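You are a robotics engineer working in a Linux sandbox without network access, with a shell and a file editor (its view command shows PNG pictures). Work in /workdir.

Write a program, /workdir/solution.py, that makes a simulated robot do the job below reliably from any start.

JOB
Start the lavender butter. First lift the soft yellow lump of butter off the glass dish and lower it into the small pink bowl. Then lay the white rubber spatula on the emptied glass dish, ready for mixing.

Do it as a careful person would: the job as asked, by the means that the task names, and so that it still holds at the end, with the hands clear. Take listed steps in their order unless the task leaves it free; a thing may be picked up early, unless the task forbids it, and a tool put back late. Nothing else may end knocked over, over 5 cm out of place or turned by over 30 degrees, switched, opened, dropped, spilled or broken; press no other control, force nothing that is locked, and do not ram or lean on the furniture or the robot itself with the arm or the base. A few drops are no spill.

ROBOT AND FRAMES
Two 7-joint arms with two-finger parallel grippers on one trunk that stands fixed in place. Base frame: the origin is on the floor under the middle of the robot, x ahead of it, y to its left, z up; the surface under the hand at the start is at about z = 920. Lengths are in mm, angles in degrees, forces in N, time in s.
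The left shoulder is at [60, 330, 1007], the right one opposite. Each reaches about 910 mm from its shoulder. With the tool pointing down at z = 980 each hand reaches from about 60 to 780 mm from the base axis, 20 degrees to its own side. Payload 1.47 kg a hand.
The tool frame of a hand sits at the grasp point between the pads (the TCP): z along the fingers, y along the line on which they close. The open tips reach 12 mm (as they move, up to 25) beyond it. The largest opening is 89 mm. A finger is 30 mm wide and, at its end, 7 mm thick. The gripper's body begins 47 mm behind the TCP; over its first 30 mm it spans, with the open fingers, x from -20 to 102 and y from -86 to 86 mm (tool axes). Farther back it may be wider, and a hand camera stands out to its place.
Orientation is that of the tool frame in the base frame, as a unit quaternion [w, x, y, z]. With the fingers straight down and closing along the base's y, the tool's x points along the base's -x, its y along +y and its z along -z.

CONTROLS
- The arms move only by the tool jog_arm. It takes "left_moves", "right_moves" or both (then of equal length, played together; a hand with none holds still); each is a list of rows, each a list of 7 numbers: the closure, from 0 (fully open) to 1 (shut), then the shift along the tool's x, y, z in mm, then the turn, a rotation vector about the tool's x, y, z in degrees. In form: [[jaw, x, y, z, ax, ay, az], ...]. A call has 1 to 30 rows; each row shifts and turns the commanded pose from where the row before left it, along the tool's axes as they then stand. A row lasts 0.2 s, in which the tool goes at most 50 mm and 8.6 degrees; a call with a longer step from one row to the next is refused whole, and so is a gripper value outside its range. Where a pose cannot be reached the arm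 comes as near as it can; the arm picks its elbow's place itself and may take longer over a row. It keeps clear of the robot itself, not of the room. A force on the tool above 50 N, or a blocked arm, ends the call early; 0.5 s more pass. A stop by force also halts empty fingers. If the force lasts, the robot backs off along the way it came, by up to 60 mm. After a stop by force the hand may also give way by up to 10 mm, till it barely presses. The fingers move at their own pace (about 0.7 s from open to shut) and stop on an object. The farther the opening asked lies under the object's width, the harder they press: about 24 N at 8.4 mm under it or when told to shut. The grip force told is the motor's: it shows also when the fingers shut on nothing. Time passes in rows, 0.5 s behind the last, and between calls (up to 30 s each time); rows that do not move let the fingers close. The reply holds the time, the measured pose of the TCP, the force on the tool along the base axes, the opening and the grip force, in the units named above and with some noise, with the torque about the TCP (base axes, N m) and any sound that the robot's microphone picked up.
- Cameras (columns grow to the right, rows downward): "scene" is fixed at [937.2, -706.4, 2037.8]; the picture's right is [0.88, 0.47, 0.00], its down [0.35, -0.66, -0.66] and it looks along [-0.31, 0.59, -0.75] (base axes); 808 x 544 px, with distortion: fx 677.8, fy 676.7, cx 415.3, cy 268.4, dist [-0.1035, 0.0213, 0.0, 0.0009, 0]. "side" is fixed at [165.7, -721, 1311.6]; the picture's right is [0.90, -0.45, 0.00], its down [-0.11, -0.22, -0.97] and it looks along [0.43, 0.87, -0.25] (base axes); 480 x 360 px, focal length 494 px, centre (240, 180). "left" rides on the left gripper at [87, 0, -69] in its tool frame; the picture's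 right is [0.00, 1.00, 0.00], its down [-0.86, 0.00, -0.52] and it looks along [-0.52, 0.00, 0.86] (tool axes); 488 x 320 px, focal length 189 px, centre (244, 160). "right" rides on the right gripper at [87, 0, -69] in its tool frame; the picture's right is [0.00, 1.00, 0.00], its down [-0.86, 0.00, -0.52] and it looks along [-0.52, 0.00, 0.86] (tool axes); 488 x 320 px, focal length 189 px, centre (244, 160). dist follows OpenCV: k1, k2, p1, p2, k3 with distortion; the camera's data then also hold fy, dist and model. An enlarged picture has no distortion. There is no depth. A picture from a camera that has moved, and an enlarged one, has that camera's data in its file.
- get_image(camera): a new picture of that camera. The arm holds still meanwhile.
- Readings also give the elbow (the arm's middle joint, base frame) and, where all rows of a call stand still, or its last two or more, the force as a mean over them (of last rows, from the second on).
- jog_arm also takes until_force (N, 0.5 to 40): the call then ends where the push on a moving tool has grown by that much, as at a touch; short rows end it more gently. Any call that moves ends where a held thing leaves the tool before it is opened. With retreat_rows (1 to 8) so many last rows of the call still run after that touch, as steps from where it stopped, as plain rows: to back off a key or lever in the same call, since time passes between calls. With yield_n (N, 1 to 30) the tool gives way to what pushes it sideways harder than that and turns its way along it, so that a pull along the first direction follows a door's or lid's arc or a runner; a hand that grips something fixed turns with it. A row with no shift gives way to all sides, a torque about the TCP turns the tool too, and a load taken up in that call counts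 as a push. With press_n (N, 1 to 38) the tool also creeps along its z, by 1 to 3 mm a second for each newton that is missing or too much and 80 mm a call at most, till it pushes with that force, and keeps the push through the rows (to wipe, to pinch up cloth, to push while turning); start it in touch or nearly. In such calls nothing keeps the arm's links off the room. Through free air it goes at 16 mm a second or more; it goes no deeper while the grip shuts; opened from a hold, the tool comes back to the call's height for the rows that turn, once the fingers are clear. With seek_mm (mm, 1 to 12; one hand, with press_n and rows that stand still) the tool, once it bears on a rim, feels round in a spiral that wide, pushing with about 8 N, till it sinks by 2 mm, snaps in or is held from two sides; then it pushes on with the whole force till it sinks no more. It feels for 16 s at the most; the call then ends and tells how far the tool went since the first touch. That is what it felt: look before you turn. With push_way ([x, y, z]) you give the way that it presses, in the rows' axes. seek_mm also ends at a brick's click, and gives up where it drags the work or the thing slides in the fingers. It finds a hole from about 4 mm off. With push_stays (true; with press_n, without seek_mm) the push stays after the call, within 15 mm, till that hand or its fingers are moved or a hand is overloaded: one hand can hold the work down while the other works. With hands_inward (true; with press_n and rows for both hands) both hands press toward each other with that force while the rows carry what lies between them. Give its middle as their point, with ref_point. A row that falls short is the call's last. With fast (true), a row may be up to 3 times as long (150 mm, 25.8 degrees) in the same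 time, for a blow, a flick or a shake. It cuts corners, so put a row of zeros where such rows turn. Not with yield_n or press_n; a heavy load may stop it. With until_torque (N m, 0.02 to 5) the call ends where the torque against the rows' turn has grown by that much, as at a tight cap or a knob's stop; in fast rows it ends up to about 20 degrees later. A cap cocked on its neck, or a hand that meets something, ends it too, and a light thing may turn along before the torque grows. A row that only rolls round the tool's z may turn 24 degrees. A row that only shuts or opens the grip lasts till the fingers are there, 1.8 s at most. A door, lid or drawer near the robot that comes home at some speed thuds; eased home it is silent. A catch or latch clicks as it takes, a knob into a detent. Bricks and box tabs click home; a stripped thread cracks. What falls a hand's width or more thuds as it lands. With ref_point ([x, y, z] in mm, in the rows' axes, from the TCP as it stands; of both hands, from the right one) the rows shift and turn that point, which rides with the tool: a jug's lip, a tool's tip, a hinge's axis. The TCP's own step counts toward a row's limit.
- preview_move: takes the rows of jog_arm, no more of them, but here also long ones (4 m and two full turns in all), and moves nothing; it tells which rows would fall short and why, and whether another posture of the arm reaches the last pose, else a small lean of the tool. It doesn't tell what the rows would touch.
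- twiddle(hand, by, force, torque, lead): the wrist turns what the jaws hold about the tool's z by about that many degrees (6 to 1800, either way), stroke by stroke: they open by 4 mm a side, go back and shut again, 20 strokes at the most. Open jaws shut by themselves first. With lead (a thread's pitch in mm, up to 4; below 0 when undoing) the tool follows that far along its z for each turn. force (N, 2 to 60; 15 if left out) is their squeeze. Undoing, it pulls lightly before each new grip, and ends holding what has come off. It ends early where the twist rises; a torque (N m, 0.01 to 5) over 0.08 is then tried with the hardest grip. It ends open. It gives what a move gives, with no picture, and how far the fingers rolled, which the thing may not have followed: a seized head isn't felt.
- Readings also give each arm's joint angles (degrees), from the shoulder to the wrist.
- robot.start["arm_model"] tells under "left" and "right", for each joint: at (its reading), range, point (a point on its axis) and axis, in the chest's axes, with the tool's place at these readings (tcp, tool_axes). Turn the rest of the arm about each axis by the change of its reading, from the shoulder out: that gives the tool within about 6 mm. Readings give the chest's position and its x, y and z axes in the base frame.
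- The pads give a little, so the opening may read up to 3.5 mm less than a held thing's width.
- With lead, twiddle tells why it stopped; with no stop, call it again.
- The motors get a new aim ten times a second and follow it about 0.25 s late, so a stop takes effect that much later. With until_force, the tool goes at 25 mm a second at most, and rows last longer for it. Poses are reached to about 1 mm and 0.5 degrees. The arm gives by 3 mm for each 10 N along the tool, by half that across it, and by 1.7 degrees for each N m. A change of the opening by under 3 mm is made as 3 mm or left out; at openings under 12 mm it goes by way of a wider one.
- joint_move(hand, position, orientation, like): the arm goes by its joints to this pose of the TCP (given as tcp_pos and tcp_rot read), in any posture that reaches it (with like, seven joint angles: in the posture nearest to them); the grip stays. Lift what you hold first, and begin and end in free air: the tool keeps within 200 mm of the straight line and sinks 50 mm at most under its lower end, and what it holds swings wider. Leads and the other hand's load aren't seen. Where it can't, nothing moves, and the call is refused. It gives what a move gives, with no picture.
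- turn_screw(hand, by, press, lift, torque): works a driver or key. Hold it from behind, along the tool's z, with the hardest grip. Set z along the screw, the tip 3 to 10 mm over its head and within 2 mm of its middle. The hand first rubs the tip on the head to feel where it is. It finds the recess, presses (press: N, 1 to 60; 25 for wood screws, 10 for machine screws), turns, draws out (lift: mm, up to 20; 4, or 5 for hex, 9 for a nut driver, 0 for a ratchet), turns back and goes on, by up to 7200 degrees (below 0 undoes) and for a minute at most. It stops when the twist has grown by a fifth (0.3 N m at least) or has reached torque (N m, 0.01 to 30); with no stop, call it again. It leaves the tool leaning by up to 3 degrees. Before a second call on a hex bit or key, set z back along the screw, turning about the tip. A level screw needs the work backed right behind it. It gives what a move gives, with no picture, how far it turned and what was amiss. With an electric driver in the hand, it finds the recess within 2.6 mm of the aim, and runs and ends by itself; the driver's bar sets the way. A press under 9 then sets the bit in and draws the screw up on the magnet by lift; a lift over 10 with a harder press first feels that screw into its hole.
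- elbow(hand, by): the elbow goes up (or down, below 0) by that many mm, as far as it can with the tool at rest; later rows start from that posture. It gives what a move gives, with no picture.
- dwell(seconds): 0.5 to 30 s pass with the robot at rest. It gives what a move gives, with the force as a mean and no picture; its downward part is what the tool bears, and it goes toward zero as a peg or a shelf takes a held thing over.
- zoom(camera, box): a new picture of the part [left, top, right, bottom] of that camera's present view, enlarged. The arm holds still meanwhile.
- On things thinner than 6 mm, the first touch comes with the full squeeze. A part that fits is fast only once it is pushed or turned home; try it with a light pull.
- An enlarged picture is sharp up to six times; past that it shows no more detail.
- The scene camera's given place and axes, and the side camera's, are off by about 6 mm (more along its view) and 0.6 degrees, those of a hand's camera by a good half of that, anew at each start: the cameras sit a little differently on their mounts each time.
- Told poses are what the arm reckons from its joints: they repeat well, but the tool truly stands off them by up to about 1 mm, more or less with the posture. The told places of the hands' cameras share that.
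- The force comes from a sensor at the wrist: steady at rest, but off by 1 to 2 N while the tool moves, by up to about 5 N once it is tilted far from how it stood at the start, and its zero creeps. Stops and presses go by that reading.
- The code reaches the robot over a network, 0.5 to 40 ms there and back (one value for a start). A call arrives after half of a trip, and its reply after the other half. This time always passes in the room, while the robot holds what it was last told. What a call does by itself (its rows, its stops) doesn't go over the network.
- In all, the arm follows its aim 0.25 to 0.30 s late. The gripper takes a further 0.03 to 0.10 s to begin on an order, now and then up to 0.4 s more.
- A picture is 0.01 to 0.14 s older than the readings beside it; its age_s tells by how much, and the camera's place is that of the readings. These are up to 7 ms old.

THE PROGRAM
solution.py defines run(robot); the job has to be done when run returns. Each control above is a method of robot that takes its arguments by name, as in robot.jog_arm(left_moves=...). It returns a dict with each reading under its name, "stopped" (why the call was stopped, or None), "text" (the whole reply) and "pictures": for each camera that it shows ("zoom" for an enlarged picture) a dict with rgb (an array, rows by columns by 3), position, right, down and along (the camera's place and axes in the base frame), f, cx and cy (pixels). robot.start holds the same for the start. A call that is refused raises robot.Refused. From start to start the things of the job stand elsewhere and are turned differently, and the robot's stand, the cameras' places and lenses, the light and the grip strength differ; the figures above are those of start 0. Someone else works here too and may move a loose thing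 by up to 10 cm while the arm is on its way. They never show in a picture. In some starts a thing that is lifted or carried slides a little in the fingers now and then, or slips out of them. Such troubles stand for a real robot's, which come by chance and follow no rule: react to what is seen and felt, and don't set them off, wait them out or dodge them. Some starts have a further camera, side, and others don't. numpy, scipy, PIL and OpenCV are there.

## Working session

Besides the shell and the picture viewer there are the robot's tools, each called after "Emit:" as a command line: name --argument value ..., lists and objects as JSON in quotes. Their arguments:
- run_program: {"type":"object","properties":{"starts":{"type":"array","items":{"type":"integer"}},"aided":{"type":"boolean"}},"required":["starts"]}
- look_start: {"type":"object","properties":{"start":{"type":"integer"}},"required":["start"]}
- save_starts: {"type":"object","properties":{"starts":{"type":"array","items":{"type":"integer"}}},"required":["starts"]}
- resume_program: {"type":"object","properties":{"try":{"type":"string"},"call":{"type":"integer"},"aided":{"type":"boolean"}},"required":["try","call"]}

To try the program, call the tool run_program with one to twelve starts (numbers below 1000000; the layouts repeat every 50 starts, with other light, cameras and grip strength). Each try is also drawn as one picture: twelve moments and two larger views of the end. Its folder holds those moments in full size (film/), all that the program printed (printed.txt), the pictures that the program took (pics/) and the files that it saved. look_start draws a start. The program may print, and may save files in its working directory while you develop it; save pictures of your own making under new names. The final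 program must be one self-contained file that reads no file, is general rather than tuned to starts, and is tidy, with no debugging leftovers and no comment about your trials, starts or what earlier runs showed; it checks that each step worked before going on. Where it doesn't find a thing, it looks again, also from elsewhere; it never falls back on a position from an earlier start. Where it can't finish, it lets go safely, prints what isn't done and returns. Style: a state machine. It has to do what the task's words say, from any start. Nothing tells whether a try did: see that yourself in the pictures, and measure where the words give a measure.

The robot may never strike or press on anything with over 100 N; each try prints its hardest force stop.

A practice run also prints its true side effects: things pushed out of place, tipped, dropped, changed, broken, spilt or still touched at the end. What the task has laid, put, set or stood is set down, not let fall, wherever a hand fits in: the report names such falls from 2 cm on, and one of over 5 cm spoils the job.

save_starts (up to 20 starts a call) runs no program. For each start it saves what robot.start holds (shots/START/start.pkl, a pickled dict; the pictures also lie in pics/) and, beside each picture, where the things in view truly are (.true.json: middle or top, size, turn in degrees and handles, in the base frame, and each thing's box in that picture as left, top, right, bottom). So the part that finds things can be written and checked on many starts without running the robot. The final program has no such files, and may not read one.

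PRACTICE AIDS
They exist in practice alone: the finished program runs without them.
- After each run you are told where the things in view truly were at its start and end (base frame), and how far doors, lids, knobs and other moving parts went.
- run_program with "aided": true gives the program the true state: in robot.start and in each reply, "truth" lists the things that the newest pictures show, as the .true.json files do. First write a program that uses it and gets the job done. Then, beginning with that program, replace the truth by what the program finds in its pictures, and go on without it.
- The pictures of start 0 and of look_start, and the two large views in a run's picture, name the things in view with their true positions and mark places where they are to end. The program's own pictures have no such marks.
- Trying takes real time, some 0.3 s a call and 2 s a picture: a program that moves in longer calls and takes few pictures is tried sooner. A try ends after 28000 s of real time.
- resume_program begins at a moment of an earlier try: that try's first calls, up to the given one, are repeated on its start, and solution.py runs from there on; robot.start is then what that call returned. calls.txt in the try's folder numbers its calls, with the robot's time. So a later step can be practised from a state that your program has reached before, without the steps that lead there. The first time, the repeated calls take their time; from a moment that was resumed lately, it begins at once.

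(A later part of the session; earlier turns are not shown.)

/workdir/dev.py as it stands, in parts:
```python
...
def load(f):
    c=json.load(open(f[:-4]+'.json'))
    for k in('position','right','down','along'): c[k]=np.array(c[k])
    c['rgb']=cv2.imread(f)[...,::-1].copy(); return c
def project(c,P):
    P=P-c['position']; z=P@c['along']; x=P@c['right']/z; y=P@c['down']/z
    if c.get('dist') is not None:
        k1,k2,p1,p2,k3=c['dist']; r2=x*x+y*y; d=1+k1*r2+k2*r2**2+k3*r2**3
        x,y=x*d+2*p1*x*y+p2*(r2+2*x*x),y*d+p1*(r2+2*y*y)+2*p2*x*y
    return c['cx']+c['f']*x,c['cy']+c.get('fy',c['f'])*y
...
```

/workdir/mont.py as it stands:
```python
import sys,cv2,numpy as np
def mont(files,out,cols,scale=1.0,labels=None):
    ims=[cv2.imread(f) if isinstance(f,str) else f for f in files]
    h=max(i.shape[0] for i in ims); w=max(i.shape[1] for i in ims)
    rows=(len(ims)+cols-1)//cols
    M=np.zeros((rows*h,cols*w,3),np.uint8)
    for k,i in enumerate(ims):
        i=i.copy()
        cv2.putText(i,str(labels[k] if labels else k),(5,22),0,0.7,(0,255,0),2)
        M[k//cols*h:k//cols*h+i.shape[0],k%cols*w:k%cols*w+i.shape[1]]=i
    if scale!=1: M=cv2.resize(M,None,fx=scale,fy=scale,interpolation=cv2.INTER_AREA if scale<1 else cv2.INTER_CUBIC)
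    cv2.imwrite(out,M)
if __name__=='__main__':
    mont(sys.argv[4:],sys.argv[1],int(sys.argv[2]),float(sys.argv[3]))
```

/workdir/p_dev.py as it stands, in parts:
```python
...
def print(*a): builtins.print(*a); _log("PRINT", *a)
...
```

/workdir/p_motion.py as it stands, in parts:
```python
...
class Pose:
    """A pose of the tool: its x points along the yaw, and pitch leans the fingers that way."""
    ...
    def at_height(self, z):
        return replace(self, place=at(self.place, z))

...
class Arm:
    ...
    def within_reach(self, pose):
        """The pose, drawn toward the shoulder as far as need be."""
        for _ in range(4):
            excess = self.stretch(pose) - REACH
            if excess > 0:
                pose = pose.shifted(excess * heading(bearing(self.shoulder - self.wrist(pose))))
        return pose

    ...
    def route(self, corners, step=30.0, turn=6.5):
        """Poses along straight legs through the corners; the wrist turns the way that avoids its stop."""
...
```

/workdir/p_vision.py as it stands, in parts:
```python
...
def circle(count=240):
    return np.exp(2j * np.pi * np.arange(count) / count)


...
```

```bash
cd /workdir && cat runs/008_start0/log.txt | cut -c1-230
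```

```text
   TRUE butter lump [486.0, -76.0, 938.0] None None 968.0
   TRUE rubber spatula [835.0, 11.0, 928.0] 1.0 1 [922.0, 934.0]
   TRUE glass dish [485.0, -74.0, 935.0] 76.0 0 [920.0, 951.0]
   TRUE jar cap [575.0, -259.0, 1032.0] 117.0 0 [1018.0, 1045.0]
   TRUE teaspoon [375.0, 17.0, 928.0] -83.0 1 [919.0, 936.0]
   TRUE small bowl [519.0, 145.0, 957.0] 172.0 0 [920.0, 994.0]
   TRUE dish towel [499.0, -354.0, 938.0] None None 960.0
1 t6.7 jog l n30 f ask89 [344.4, 233.7, 1289.6] [0.9, 0.1, -0.3] w 88.8 0.0 F [-0.3, 0.2, 0.0] q [36, -18, -12, 78, -4, 119, 24] elb 1301 
2 t11.4 jog l n21 f ask89 [330.6, 299.8, 1290.3] [136.9, -0.0, -0.3] w 88.8 0.2 F [0.0, -0.1, -0.1] q [7, -22, 0, 82, 0, 120, 144] elb 1298 
3 t12.2 jog l n1 f ask89 [330.6, 300.0, 1290.3] [136.9, -0.1, -0.1] w 88.8 0.0 F [-0.1, 0.2, -0.1] q [7, -22, 0, 82, 0, 120, 143] elb 1298 
4 t18.8 jog r n30 f ask89 [351.8, -207.6, 1289.7] [11.6, 0.1, -0.2] w 88.8 0.0 F [0.1, 0.0, 0.2] q [31, -15, -6, 76, -2, 119, 13] elb 1304 
5 t24.0 jog r n23 f ask89 [330.5, -299.9, 1289.7] [-136.9, 0.0, -0.3] w 88.8 0.0 F [0.4, 0.3, -0.4] q [1, -22, 3, 82, 2, 120, 141] elb 1298 
6 t24.7 jog r n1 f ask89 [330.6, -300.1, 1289.7] [-136.8, 0.0, -0.3] w 88.8 0.0 F [0.1, 0.2, -0.2] q [1, -22, 3, 82, 2, 120, 141] elb 1298 
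7 get_image {'camera': 'scene'}
8 get_image {'camera': 'left'}
9 get_image {'camera': 'right'}
   find dish cam [937.0, -706.0, 2038.0] 400.0 ([492.5, -67.5, 922.0], 0.0, 0, 0.98)
   find bowl cam [937.0, -706.0, 2038.0] 400.0 ([527.5, 147.5, 994.0], 0.0, 0, 0.96)
   find butter cam [937.0, -706.0, 2038.0] 140.0 ([496.1, -73.5, 940.0], 96.0, 47, 2316.0)
   find spatula cam [937.0, -706.0, 2038.0] 400.0 ([841.2, 12.5, 929.0], 0.0, 0, 0.97)
   plan butter 95 right [496.0, -73.0, 946.0] -84 0.0 skew 0 along 0.0  cost 0.9 clear 20 stretch 468 0.1
10 t31.9 jog r n19 f ask89 [495.9, -73.7, 1026.6] [-83.8, 0.2, -0.1] w 88.8 0.1 F [0.2, -0.1, 0.6] q [13, 6, 18, 101, -2, 74, 116] elb 1294 
11 get_image {'camera': 'right'}
   find butter cam [505.0, -159.0, 1096.0] 140.0 ([488.1, -76.5, 940.0], 90.0, 44, 2126.0)
   plan butter 95 right [488.0, -77.0, 946.0] -90 0.0 skew 0 along 0.0  cost 0.1 clear 20 stretch 461 0.1
12 t33.4 jog r n1 f ask64 [488.1, -76.7, 1025.6] [-89.8, 0.1, 0.2] w 63.9 0.0 F [-0.1, 0.0, -0.3] q [13, 4, 18, 103, -1, 73, 121] elb 1296 
13 t36.8 jog r n14 f6.0 ask64 [488.3, -76.4, 958.4] [-89.9, -0.1, 0.1] w 63.9 0.1 F [-0.1, -0.1, 0.1] q [14, 6, 18, 112, -2, 62, 122] elb 1293 
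14 t38.6 jog r n15 f3.0 ask64 [488.4, -76.3, 944.6] [-90.0, -0.1, 0.1] w 63.9 0.0 F [-0.3, 0.4, 0.6] q [14, 7, 18, 113, -2, 60, 122] elb 1292 stopped in row 7 (right hand): the force
15 t39.4 jog r n1 f ask64 [487.9, -76.6, 950.4] [-89.9, -0.1, 0.2] w 63.9 0.0 F [-0.2, 0.3, -0.2] q [14, 6, 18, 113, -2, 61, 122] elb 1293 
16 t40.9 jog r n4 f ask44 [487.8, -76.6, 950.6] [-89.9, -0.1, 0.1] w 44.4 1.0 F [-0.5, 0.4, 0.2] q [14, 6, 18, 113, -2, 61, 122] elb 1293 
   TRUE butter lump [489.0, -77.0, 938.0] None None 968.0
17 t42.5 jog r n4 f ask40 [487.8, -76.6, 950.8] [-89.9, -0.1, 0.1] w 41.1 3.4 F [-0.3, 0.4, 0.6] q [14, 6, 18, 113, -2, 61, 122] elb 1293 
18 t44.0 jog r n4 f ask36 [488.0, -76.5, 951.0] [-89.9, -0.2, 0.1] w 38.1 6.3 F [-0.2, 0.3, 2.3] q [14, 6, 18, 113, -2, 61, 122] elb 1293 
19 t46.0 jog r n7 f ask36 [487.9, -76.4, 1041.4] [-89.9, -0.2, 0.2] w 37.5 5.3 F [0.2, 0.0, -0.3] q [14, 4, 18, 101, -1, 76, 121] elb 1296 
   TRUE butter lump [489.0, -76.0, 1029.0] None None 1060.0
   plan bowl 48 right [528.0, 148.0, 956.0] -75 0.0 skew -75 along 0.0  cost 0.6 clear 20 stretch 624 0.0
20 t49.0 jog r n12 f ask36 [513.2, 131.6, 1042.3] [-75.5, -0.1, -0.2] w 37.5 5.0 F [0.2, 0.3, -0.1] q [36, 43, 21, 44, -14, 94, 126] elb 1188 
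   TRUE butter lump [514.0, 132.0, 1030.0] None None 1061.0
21 get_image {'camera': 'right'}
   find bowl cam [536.0, 49.0, 1112.0] 140.0 ([521.5, 146.0, 994.0], 0.0, 0, 0.85)
   plan bowl 50 right [522.0, 146.0, 956.0] -75 0.0 skew -75 along 0.0  cost 0.0 clear 20 stretch 619 0.0
22 t49.8 jog r n1 f ask36 [508.9, 134.1, 1041.9] [-74.8, -0.1, -0.2] w 37.5 5.9 F [0.1, 0.2, -0.2] q [36, 42, 21, 46, -14, 94, 126] elb 1190 
   TRUE butter lump [510.0, 135.0, 1030.0] None None 1060.0
23 t53.6 jog r n16 f5.0 ask36 [523.0, 146.1, 968.8] [-74.8, -0.2, 0.3] w 37.5 5.1 F [0.2, 0.5, -0.3] q [35, 44, 20, 55, -14, 82, 127] elb 1184 
   TRUE butter lump [524.0, 147.0, 957.0] None None 987.0
24 t55.6 jog r n16 f2.0 ask36 [522.8, 146.2, 955.1] [-74.9, -0.2, 0.3] w 37.2 5.2 F [-0.2, -0.3, 0.4] q [35, 44, 20, 58, -14, 80, 127] elb 1185 stopped in row 7 (right hand): the force
   TRUE butter lump [524.0, 146.0, 943.0] None None 973.0
25 t56.7 jog r n2 f ask57 [522.8, 146.2, 955.7] [-74.8, -0.2, 0.3] w 57.3 0.0 F [-0.8, 0.9, 1.3] q [35, 44, 20, 58, -14, 80, 127] elb 1185 
   TRUE small bowl [523.0, 146.0, 957.0] 172.0 0 [920.0, 995.0]
26 t58.9 jog r n8 f ask57 [509.7, 134.3, 1061.1] [-74.9, 0.3, 0.1] w 57.3 0.0 F [0.1, 0.3, 0.0] q [40, 46, 18, 34, -14, 100, 125] elb 1173 
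27 t64.4 jog r n24 f ask57 [329.4, -299.2, 1291.9] [-137.1, -0.0, -0.1] w 57.3 0.1 F [-0.1, 0.5, 0.4] q [10, -22, -2, 82, -1, 120, 145] elb 1298 
28 t65.6 jog r n1 f ask89 [329.5, -298.9, 1291.8] [-137.1, 0.1, -0.0] w 88.8 0.0 F [0.1, 0.4, 0.1] q [10, -22, -2, 82, -1, 120, 145] elb 1298 
29 get_image {'camera': 'scene'}
30 get_image {'camera': 'left'}
31 get_image {'camera': 'right'}
   find dish cam [937.0, -706.0, 2038.0] 140.0 ([494.0, -67.5, 922.0], 0.0, 0, 0.96)
   find bowl cam [937.0, -706.0, 2038.0] 140.0 ([533.5, 147.5, 994.0], 0.0, 0, 0.81)
   find butter cam [937.0, -706.0, 2038.0] 140.0 ([533.7, 153.0, 940.0], 105.0, 36, 1550.0)
   find spatula cam [937.0, -706.0, 2038.0] 140.0 ([841.2, 12.5, 929.0], 0.0, 0, 0.97)
   plan spatula 66 left [846.0, 12.0, 950.0] 0 50 skew 0 along 12.0  cost 4.8 clear 20 stretch 622 0.1
32 t73.8 jog l n30 f ask89 [788.1, 13.6, 1084.4] [0.2, 49.9, 0.0] w 88.8 0.0 F [0.3, 0.6, -1.1] q [16, 38, 18, 65, -51, 40, 55] elb 1206 
33 t75.0 jog l n3 f ask89 [787.6, 11.4, 999.3] [-0.2, 50.2, -0.2] w 88.8 0.1 F [-0.3, 0.3, -0.8] q [18, 41, 12, 73, -58, 30, 66] elb 1196 
34 get_image {'camera': 'left'}
   find spatula cam [790.0, 11.0, 1110.0] 140.0 ([835.0, 11.2, 929.0], 0.0, 0, 0.89)
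   plan spatula 75 left [842.0, 11.0, 951.0] 0 45 skew 0 along 12.0  cost 2.4 clear 20 stretch 631 0.1
35 t77.5 jog l n1 f ask50 [788.7, 11.7, 1003.2] [-0.1, 44.9, 0.1] w 50.1 0.0 F [-0.1, 0.4, -0.8] q [16, 43, 16, 68, -50, 37, 56] elb 1188 
36 t78.4 elb l n1 f ask89 [788.7, 11.7, 1003.2] [-0.1, 44.9, 0.1] w 50.1 0.0 F [-0.1, 0.5, -0.6] q [16, 43, 16, 68, -50, 37, 56] elb 1188 
37 t81.7 jog l n14 f6.0 ask50 [841.2, 11.8, 962.1] [-0.1, 44.8, 0.1] w 50.1 0.0 F [-0.1, 0.5, -0.6] q [18, 59, 16, 46, -47, 40, 49] elb 1113 
38 t83.7 jog l n15 f3.0 ask50 [841.9, 11.9, 950.2] [-0.1, 44.9, 0.1] w 50.1 0.3 F [0.0, 0.6, 0.1] q [18, 60, 15, 47, -48, 39, 50] elb 1110 stopped in row 7 (left hand): the force 
39 t84.5 jog l n1 f ask50 [841.7, 11.6, 952.2] [-0.1, 44.9, 0.1] w 50.1 0.1 F [-0.3, 0.4, -0.7] q [18, 60, 15, 47, -48, 39, 50] elb 1111 
40 t85.6 jog l n1 f ask0 [841.1, 12.2, 953.3] [0.4, 44.9, -0.2] w 10.5 23.7 F [0.0, 0.3, -0.3] q [18, 60, 15, 47, -48, 39, 50] elb 1112 
41 t87.0 jog l n4 f ask0 [839.5, 13.2, 1000.4] [0.4, 44.9, -0.2] w 10.5 23.6 F [-0.1, 0.4, -1.1] q [19, 58, 17, 43, -45, 44, 46] elb 1120 
   TRUE rubber spatula [833.0, 13.0, 976.0] 1.0 1 [970.0, 981.0]
   plan dish 13 left [492.0, -72.0, 979.0] -110 44.921836995258346 skew 70 along 0.0  cost 1.5 clear 20 stretch 491 0.0
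42 t93.1 jog l n23 f ask0 [491.4, -72.8, 1019.7] [-111.3, 44.1, 1.3] w 10.5 23.8 F [-0.4, -1.3, -1.0] q [-34, 55, 88, 102, -18, 54, -61] elb 1174 stopped in row 23 (left hand): the arm w
   TRUE rubber spatula [494.0, -67.0, 995.0] -110.0 1 [990.0, 1000.0]
PRINT LAY_SPATULA: the left arm was stopped: stopped in row 23 (left hand): the arm was blocked (forearm on something outside); the commanded pose is now the measured one
43 t97.7 jog l n19 f ask0 [838.2, 13.2, 1004.1] [0.1, 44.9, -0.1] w 10.5 23.9 F [-0.2, 0.4, -1.0] q [23, 56, 6, 44, -34, 42, 42] elb 1126 
   TRUE rubber spatula [832.0, 13.0, 979.0] 1.0 1 [973.0, 985.0]
44 t98.4 jog l n1 f ask0 [839.1, 13.7, 1003.8] [0.7, 44.9, -0.2] w 10.5 24.0 F [-0.1, 0.5, -1.0] q [23, 57, 5, 43, -34, 42, 43] elb 1123 
45 t100.6 jog l n8 f5.0 ask0 [841.3, 12.5, 965.5] [0.1, 44.9, -0.1] w 10.5 23.5 F [-0.1, 0.8, -0.8] q [23, 58, 4, 47, -35, 37, 45] elb 1117 
   TRUE rubber spatula [835.0, 12.0, 940.0] 1.0 1 [935.0, 946.0]
46 t102.3 jog l n15 f2.0 ask0 [841.2, 11.8, 953.1] [0.1, 44.9, -0.1] w 10.5 24.0 F [0.1, 0.8, 0.0] q [23, 59, 4, 48, -35, 36, 46] elb 1115 stopped in row 6 (left hand): the force 
   TRUE rubber spatula [834.0, 11.0, 928.0] 1.0 1 [922.0, 934.0]
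47 t103.5 jog l n2 f ask32 [841.2, 11.8, 953.2] [0.1, 44.9, -0.1] w 32.4 0.1 F [0.0, 0.5, -0.6] q [23, 59, 4, 48, -35, 36, 46] elb 1115 
48 t104.5 jog l n1 f ask47 [841.2, 11.8, 953.2] [0.1, 44.9, -0.1] w 47.1 0.2 F [0.1, 0.6, -0.6] q [23, 59, 4, 48, -35, 36, 46] elb 1115 
49 t105.8 jog l n4 f ask47 [836.2, 14.1, 1012.8] [0.1, 44.8, -0.1] w 47.1 0.0 F [-0.1, 0.5, -0.9] q [23, 55, 5, 45, -33, 42, 42] elb 1131 
50 t113.2 jog l n30 f ask47 [395.1, 261.4, 1287.7] [119.2, 5.7, -0.1] w 47.1 0.1 F [0.2, 0.0, -0.3] q [25, -6, -8, 67, -6, 123, 133] elb 1304 
51 t114.5 jog l n3 f ask47 [330.3, 300.7, 1290.0] [136.9, -0.3, 0.0] w 47.1 0.0 F [-0.2, -0.1, 0.1] q [20, -23, -8, 82, -4, 120, 148] elb 1297 
52 t116.4 jog l n1 f ask89 [330.0, 300.1, 1290.8] [136.9, -0.3, 0.0] w 88.8 0.1 F [-0.2, -0.2, -0.2] q [20, -23, -8, 82, -4, 120, 148] elb 1298 
53 get_image {'camera': 'scene'}
54 get_image {'camera': 'left'}
55 get_image {'camera': 'right'}
   find dish cam [937.0, -706.0, 2038.0] 140.0 ([494.0, -67.5, 922.0], 0.0, 0, 0.96)
   find bowl cam [937.0, -706.0, 2038.0] 140.0 ([533.5, 147.5, 994.0], 0.0, 0, 0.8)
   find butter cam [937.0, -706.0, 2038.0] 140.0 ([533.6, 153.1, 940.0], 105.0, 36, 1549.0)
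   find spatula cam [937.0, -706.0, 2038.0] 140.0 ([841.1, 13.4, 929.0], 0.0, 0, 0.97)
   plan spatula 67 left [845.0, 13.0, 950.0] 0 50 skew 0 along 12.0  cost 4.8 clear 20 stretch 622 0.1
56 t124.6 jog l n30 f ask89 [787.0, 13.2, 1084.5] [-0.2, 49.8, 0.2] w 88.8 0.1 F [-0.2, 0.6, -0.6] q [25, 37, 4, 66, -40, 37, 50] elb 1209 
57 t125.9 jog l n3 f ask89 [787.2, 13.0, 996.9] [0.2, 50.1, -0.3] w 88.8 0.1 F [-0.2, 0.2, -1.0] q [25, 40, 1, 74, -48, 27, 62] elb 1198 
58 get_image {'camera': 'left'}
   find spatula cam [790.0, 13.0, 1108.0] 140.0 ([833.6, 13.4, 929.0], 0.0, 0, 0.91)
   plan spatula 77 left [840.0, 13.0, 951.0] 0 45 skew 0 along 12.0  cost 2.4 clear 20 stretch 629 0.1
59 t128.1 jog l n1 f ask50 [787.9, 13.9, 1004.1] [-0.2, 45.0, 0.2] w 50.1 0.0 F [-0.1, 0.5, -0.5] q [23, 41, 6, 69, -41, 34, 53] elb 1193 
60 t129.0 elb l n1 f ask89 [787.8, 13.9, 1004.2] [-0.1, 45.0, 0.1] w 50.1 0.0 F [0.0, 0.7, -0.6] q [23, 41, 6, 69, -41, 34, 53] elb 1193 
61 t132.4 jog l n14 f6.0 ask50 [839.6, 14.3, 962.9] [0.3, 44.9, 0.1] w 50.1 0.1 F [0.1, 0.4, -0.3] q [22, 58, 6, 48, -38, 37, 47] elb 1120 
62 t134.3 jog l n15 f3.0 ask50 [838.8, 13.7, 950.4] [0.3, 44.9, 0.1] w 50.1 0.2 F [-0.2, 0.7, 0.4] q [22, 58, 6, 50, -38, 36, 48] elb 1119 stopped in row 7 (left hand): the force 
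63 t135.0 jog l n1 f ask50 [838.9, 13.5, 952.5] [0.3, 44.9, 0.1] w 50.1 0.0 F [0.1, 0.7, -0.6] q [22, 58, 6, 50, -38, 36, 48] elb 1120 
64 t136.2 jog l n1 f ask0 [839.4, 13.9, 952.8] [0.4, 45.0, -0.2] w 10.5 23.8 F [-0.2, 0.4, -0.1] q [22, 58, 6, 50, -38, 36, 48] elb 1119 
65 t137.7 jog l n4 f ask0 [839.1, 13.9, 1001.0] [0.4, 44.9, -0.0] w 10.5 23.7 F [-0.3, 0.5, -0.9] q [22, 57, 7, 44, -36, 42, 43] elb 1124 
   TRUE rubber spatula [835.0, 14.0, 976.0] 1.0 2 [970.0, 982.0]
   plan dish 13 left [492.0, -72.0, 979.0] -110 45.027709374187516 skew 70 along 0.0  cost 1.5 clear 20 stretch 490 0.0
66 t142.9 jog l n23 f ask0 [491.4, -71.8, 1003.3] [-110.3, 45.2, 0.1] w 10.5 24.0 F [-0.9, -1.3, -0.9] q [-34, 53, 85, 103, -13, 52, -66] elb 1181 
   TRUE rubber spatula [493.0, -68.0, 979.0] -110.0 2 [972.0, 986.0]
67 get_image {'camera': 'left'}
   find dish cam [488.0, -84.0, 1114.0] 140.0 ([485.0, -70.5, 922.0], 0.0, 0, 0.42)
   plan dish 14 left [483.0, -75.0, 979.0] -110 45.027709374187516 skew 70 along 0.0  cost 0.0 clear 20 stretch 485 0.0
68 t143.7 jog l n1 f ask0 [484.3, -74.2, 1003.7] [-110.2, 45.2, 0.0] w 10.5 23.9 F [-0.5, -1.3, -0.9] q [-34, 52, 85, 104, -12, 51, -65] elb 1184 
   TRUE rubber spatula [486.0, -70.0, 979.0] -110.0 1 [973.0, 986.0]
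69 t144.9 jog l n3 f5.0 ask0 [482.1, -75.4, 991.0] [-110.2, 44.5, -0.1] w 10.5 23.6 F [-0.5, -1.1, -0.9] q [-34, 52, 84, 105, -13, 50, -65] elb 1183 
   TRUE rubber spatula [484.0, -71.0, 967.0] -110.0 1 [962.0, 972.0]
70 t146.8 jog l n15 f2.0 ask0 [482.8, -75.9, 977.4] [-110.2, 44.5, -0.1] w 10.5 23.8 F [-0.5, -1.3, 0.1] q [-33, 53, 83, 106, -14, 48, -66] elb 1179 stopped in row 7 (left hand): the force 
   TRUE rubber spatula [484.0, -72.0, 953.0] -110.0 1 [948.0, 959.0]
71 t148.2 jog l n2 f ask32 [482.7, -75.9, 977.4] [-110.2, 44.5, -0.1] w 32.4 0.1 F [-0.6, -1.3, -0.4] q [-33, 53, 83, 106, -14, 48, -66] elb 1179 
72 t149.7 jog l n4 f ask32 [482.6, -75.7, 1017.3] [-110.2, 44.5, -0.1] w 32.4 0.0 F [-0.8, -1.4, -0.5] q [-34, 51, 86, 103, -12, 52, -64] elb 1190 
73 t156.3 jog l n30 f ask32 [405.4, 118.1, 1289.1] [16.9, 21.5, -0.6] w 32.4 0.0 F [0.0, 0.8, 0.1] q [-97, 16, 151, 81, -28, 103, 62] elb 1302 
74 t160.7 jog l n19 f ask32 [331.3, 299.4, 1290.5] [136.6, 0.4, -0.1] w 32.4 0.1 F [0.0, -0.5, -0.4] q [-124, 27, 154, 81, -14, 123, 161] elb 1290 
75 t161.8 jog l n1 f ask89 [331.0, 300.2, 1291.1] [136.6, 0.4, -0.1] w 88.8 0.1 F [0.0, 0.1, -0.2] q [-124, 27, 154, 81, -14, 123, 161] elb 1290 
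76 get_image {'camera': 'scene'}
77 get_image {'camera': 'left'}
78 get_image {'camera': 'right'}
   find dish cam [937.0, -706.0, 2038.0] 140.0 ([492.5, -67.5, 922.0], 0.0, 0, 0.73)
   find bowl cam [937.0, -706.0, 2038.0] 140.0 ([533.5, 147.5, 994.0], 0.0, 0, 0.8)
   find butter cam [937.0, -706.0, 2038.0] 140.0 ([533.6, 153.2, 940.0], 105.0, 36, 1552.0)
   find spatula cam [937.0, -706.0, 2038.0] 140.0 ([493.8, -66.8, 956.0], 250.0, 0, 0.93)
END 1 []
```

View /workdir/runs/008_start0/film.png

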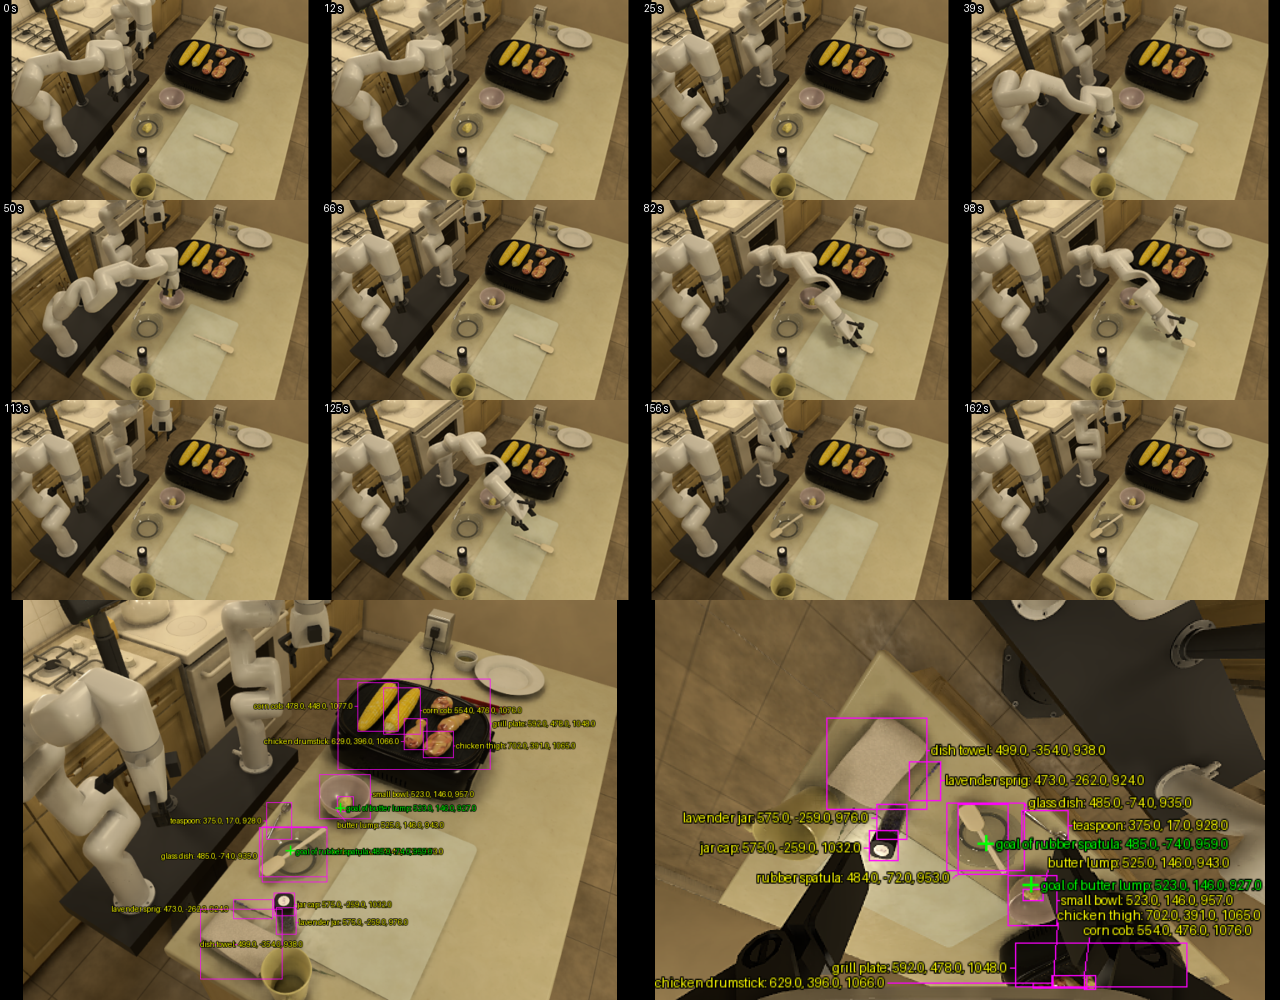

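```bash
cd /workdir && export OMP_NUM_THREADS=1 OPENBLAS_NUM_THREADS=1
cat > kin.py <<'E'
import pickle,numpy as np
from scipy.spatial.transform import Rotation as Rot
M=pickle.load(open('/workdir/shots/0/start.pkl','rb'))['arm_model']
def fk(side,q):
    m=M[side]; R=np.eye(3); t=np.array([0,0,1007.]); P=[];A=[]
    for p,a,q0,qi in zip(m['point'],m['axis'],m['at'],q):
        p=np.array(p);a=np.array(a); P.append(R@p+t); A.append(R@a)
        Ri=Rot.from_rotvec(a*np.radians(qi-q0)).as_matrix(); t=t+R@(p-Ri@p); R=R@Ri
    return np.array(P),np.array(A),R@m['tcp']+t,R@np.array(m['tool_axes']).T
def jac(P,A,p): return np.vstack([np.cross(A,p-P).T/1000,A.T])
def step(side,q,p,R,w=1.0,it=8):
    q=np.array(q,float)
    for _ in range(it):
        P,A,p0,R0=fk(side,q); e=np.r_[(p-p0)/1000,Rot.from_matrix(R@R0.T).as_rotvec()]
        J=jac(P,A,p0); q+=np.degrees(J.T@np.linalg.solve(J@J.T+1e-5*np.eye(6),e))
    return q
E
cat > t2.py <<'E'
from kin import *
from dev import load,mont
exec(open('p_head.py').read()+open('p_vision.py').read()+open('p_motion.py').read())
np.set_printoptions(precision=2,suppress=True)
P,A,p,R=fk('left',[-34, 55, 88, 102, -18, 54, -61]); print(P.round(),A,p, 'forearm start',P[4]+342*A[4])
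class Rb: start=pickle.load(open('shots/0/start.pkl','rb'))
def sim(side,q,goal):
    a=Arm(Rb,side); _,_,p,R=fk(side,q); y,pi,r=Rotation.from_matrix(R*[1,-1,-1]).as_euler('ZYX',degrees=True); s=Pose(p,y,-pi,r)
    lv=max(p[2],goal.place[2])
    for pose in a.route([s,s.at_height(lv),goal.at_height(lv),goal],20): pose=a.within_reach(pose); q=step(side,q,pose.place,pose.axes)
    return q.round()
print(sim('left',[22, 57, 7, 44, -36, 42, 43],Pose(np.array([491.4,-71.8,1003.3]),-110.3,45.2)),[-34, 53, 85, 103, -13, 52, -66])
print(sim('left',[7, -22, 0, 82, 0, 120, 143],Pose(np.array([787.6, 11.4, 999.3]),0,50)),[18, 41, 12, 73, -58, 30, 66])
print(sim('right',[1, -22, 3, 82, 2, 120, 141],Pose(np.array([495.9, -73.7, 1026.6]),-83.8,0)),[13, 6, 18, 101, -2, 74, 116])
print(sim('left',[-34, 51, 86, 103, -12, 52, -64],Pose(np.array([331.3, 299.4, 1290.5]),136.6,0)),[-124, 27, 154, 81, -14, 123, 161])
ims=[]
import glob
for d in ('runs/008_start0','runs/008_start7'):
    fs=sorted(glob.glob(d+'/pics/*.png')); print([f.split('/')[-1] for f in fs][:12])
E
python3 t2.py
```

```text
[[  60.  330. 1007.]
 [  60.  330. 1007.]
 [ 259.  464. 1175.]
 [ 289.  421. 1174.]
 [ 494.  136. 1166.]
 [ 494.  136. 1166.]
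 [ 524.   25. 1122.]] [[ 0.    0.   -1.  ]
 [-0.56  0.83  0.  ]
 [-0.68 -0.46 -0.57]
 [ 0.46  0.35 -0.82]
 [-0.42  0.89  0.15]
 [ 0.68  0.42 -0.61]
 [ 0.24  0.65  0.72]] [ 487.74  -72.66 1014.69] forearm start [ 350.15  442.34 1216.46]
[-34.  57.  88. 103. -19.  53. -61.] [-34, 53, 85, 103, -13, 52, -66]
[ 18.  41.  13.  73. -58.  31.  66.] [18, 41, 12, 73, -58, 30, 66]
[ 13.   6.  19. 101.  -2.  74. 116.] [13, 6, 18, 101, -2, 74, 116]
[-126.   26.  155.   81.  -13.  122.  160.] [-124, 27, 154, 81, -14, 123, 161]
['000_left.png', '000_right.png', '000_scene.png', '000_side.png', '011_scene.png', '012_left.png', '013_right.png', '016_right.png', '028_right.png', '039_scene.png', '040_left.png', '041_right.png']
['000_left.png', '000_right.png', '000_scene.png', '000_side.png', '011_scene.png', '012_left.png', '013_right.png', '016_left.png', '018_left.png', '032_left.png', '042_scene.png', '043_left.png']
```

```bash
cd /workdir && export OMP_NUM_THREADS=1 OPENBLAS_NUM_THREADS=1
cat > t3.py <<'E'
from kin import *
from dev import *
def balls(side,q):
    P,A,p,R=fk(side,q); sg=1 if side=='left' else -1
    m=M[side]
    out=[]
    # signs of axes: print for reference
    for k in (-100,-50,0,50,100): out.append((P[3]+k*A[3],4 if k<=0 else 8,(0,0,255)))
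    for k in (-100,-50,0,50,100): out.append((P[5]+k*A[5],4 if k<=0 else 8,(0,255,0)))
    s=np.sign((P[3]-P[4])@A[4])
    for k in range(0,351,50): out.append((P[4]+k*s*A[4],4,(255,0,0)))
    for k in range(0,301,50): out.append((p-k*R[:,2],4,(255,0,255)))
    return out
ims=[]
for f,qs in (('runs/008_start0/pics/011_scene.png',{'left':[7,-22,0,82,0,120,143],'right':[1,-22,3,82,2,120,141]}),
  *[(f'shots/{s}/pics/000_scene.png',None) for s in (0,3,5,8,10,13)]):
    c=load(f)
    if qs is None:
        d=pickle.load(open(f.split('pics')[0]+'start.pkl','rb')); qs={s:d[s+'_joint angles'] for s in('left','right')}
    im=cv2.resize(c['rgb'][...,::-1],None,fx=1,fy=1)
    for s,q in qs.items():
        for p,r,col in balls(s,q):
            u,v=project(c,p); d=(p-c['position'])@c['along']
            if abs(u)<3000 and abs(v)<3000: cv2.circle(im,(int(u),int(v)),max(1,int(r*c['f']/d)),col,-1)
    ims.append(im)
mont(ims[:6],'v/a.png',2)
for s in('left','right'): print(s,np.round(fk(s,[0,0,0,90,0,90,0])[0]),np.round(fk(s,[0,0,0,90,0,90,0])[1],1))
E
python3 t3.py
```

```text
left [[  60.  330. 1007.]
 [  60.  330. 1007.]
 [  60.  330. 1300.]
 [ 112.  330. 1300.]
 [ 455.  330. 1377.]
 [ 455.  330. 1377.]
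 [ 531.  330. 1280.]] [[ 0.  0. -1.]
 [-0.  1.  0.]
 [-0. -0. -1.]
 [-0.  1. -0.]
 [-1. -0. -0.]
 [-0.  1.  0.]
 [-0. -0.  1.]]
right [[  60. -330. 1007.]
 [  60. -330. 1007.]
 [  60. -330. 1300.]
 [ 113. -330. 1300.]
 [ 455. -330. 1377.]
 [ 455. -330. 1377.]
 [ 531. -330. 1281.]] [[ 0.  0.  1.]
 [-0.  1.  0.]
 [-0.  0.  1.]
 [ 0.  1. -0.]
 [ 1. -0. -0.]
 [ 0.  1.  0.]
 [-0.  0. -1.]]
```

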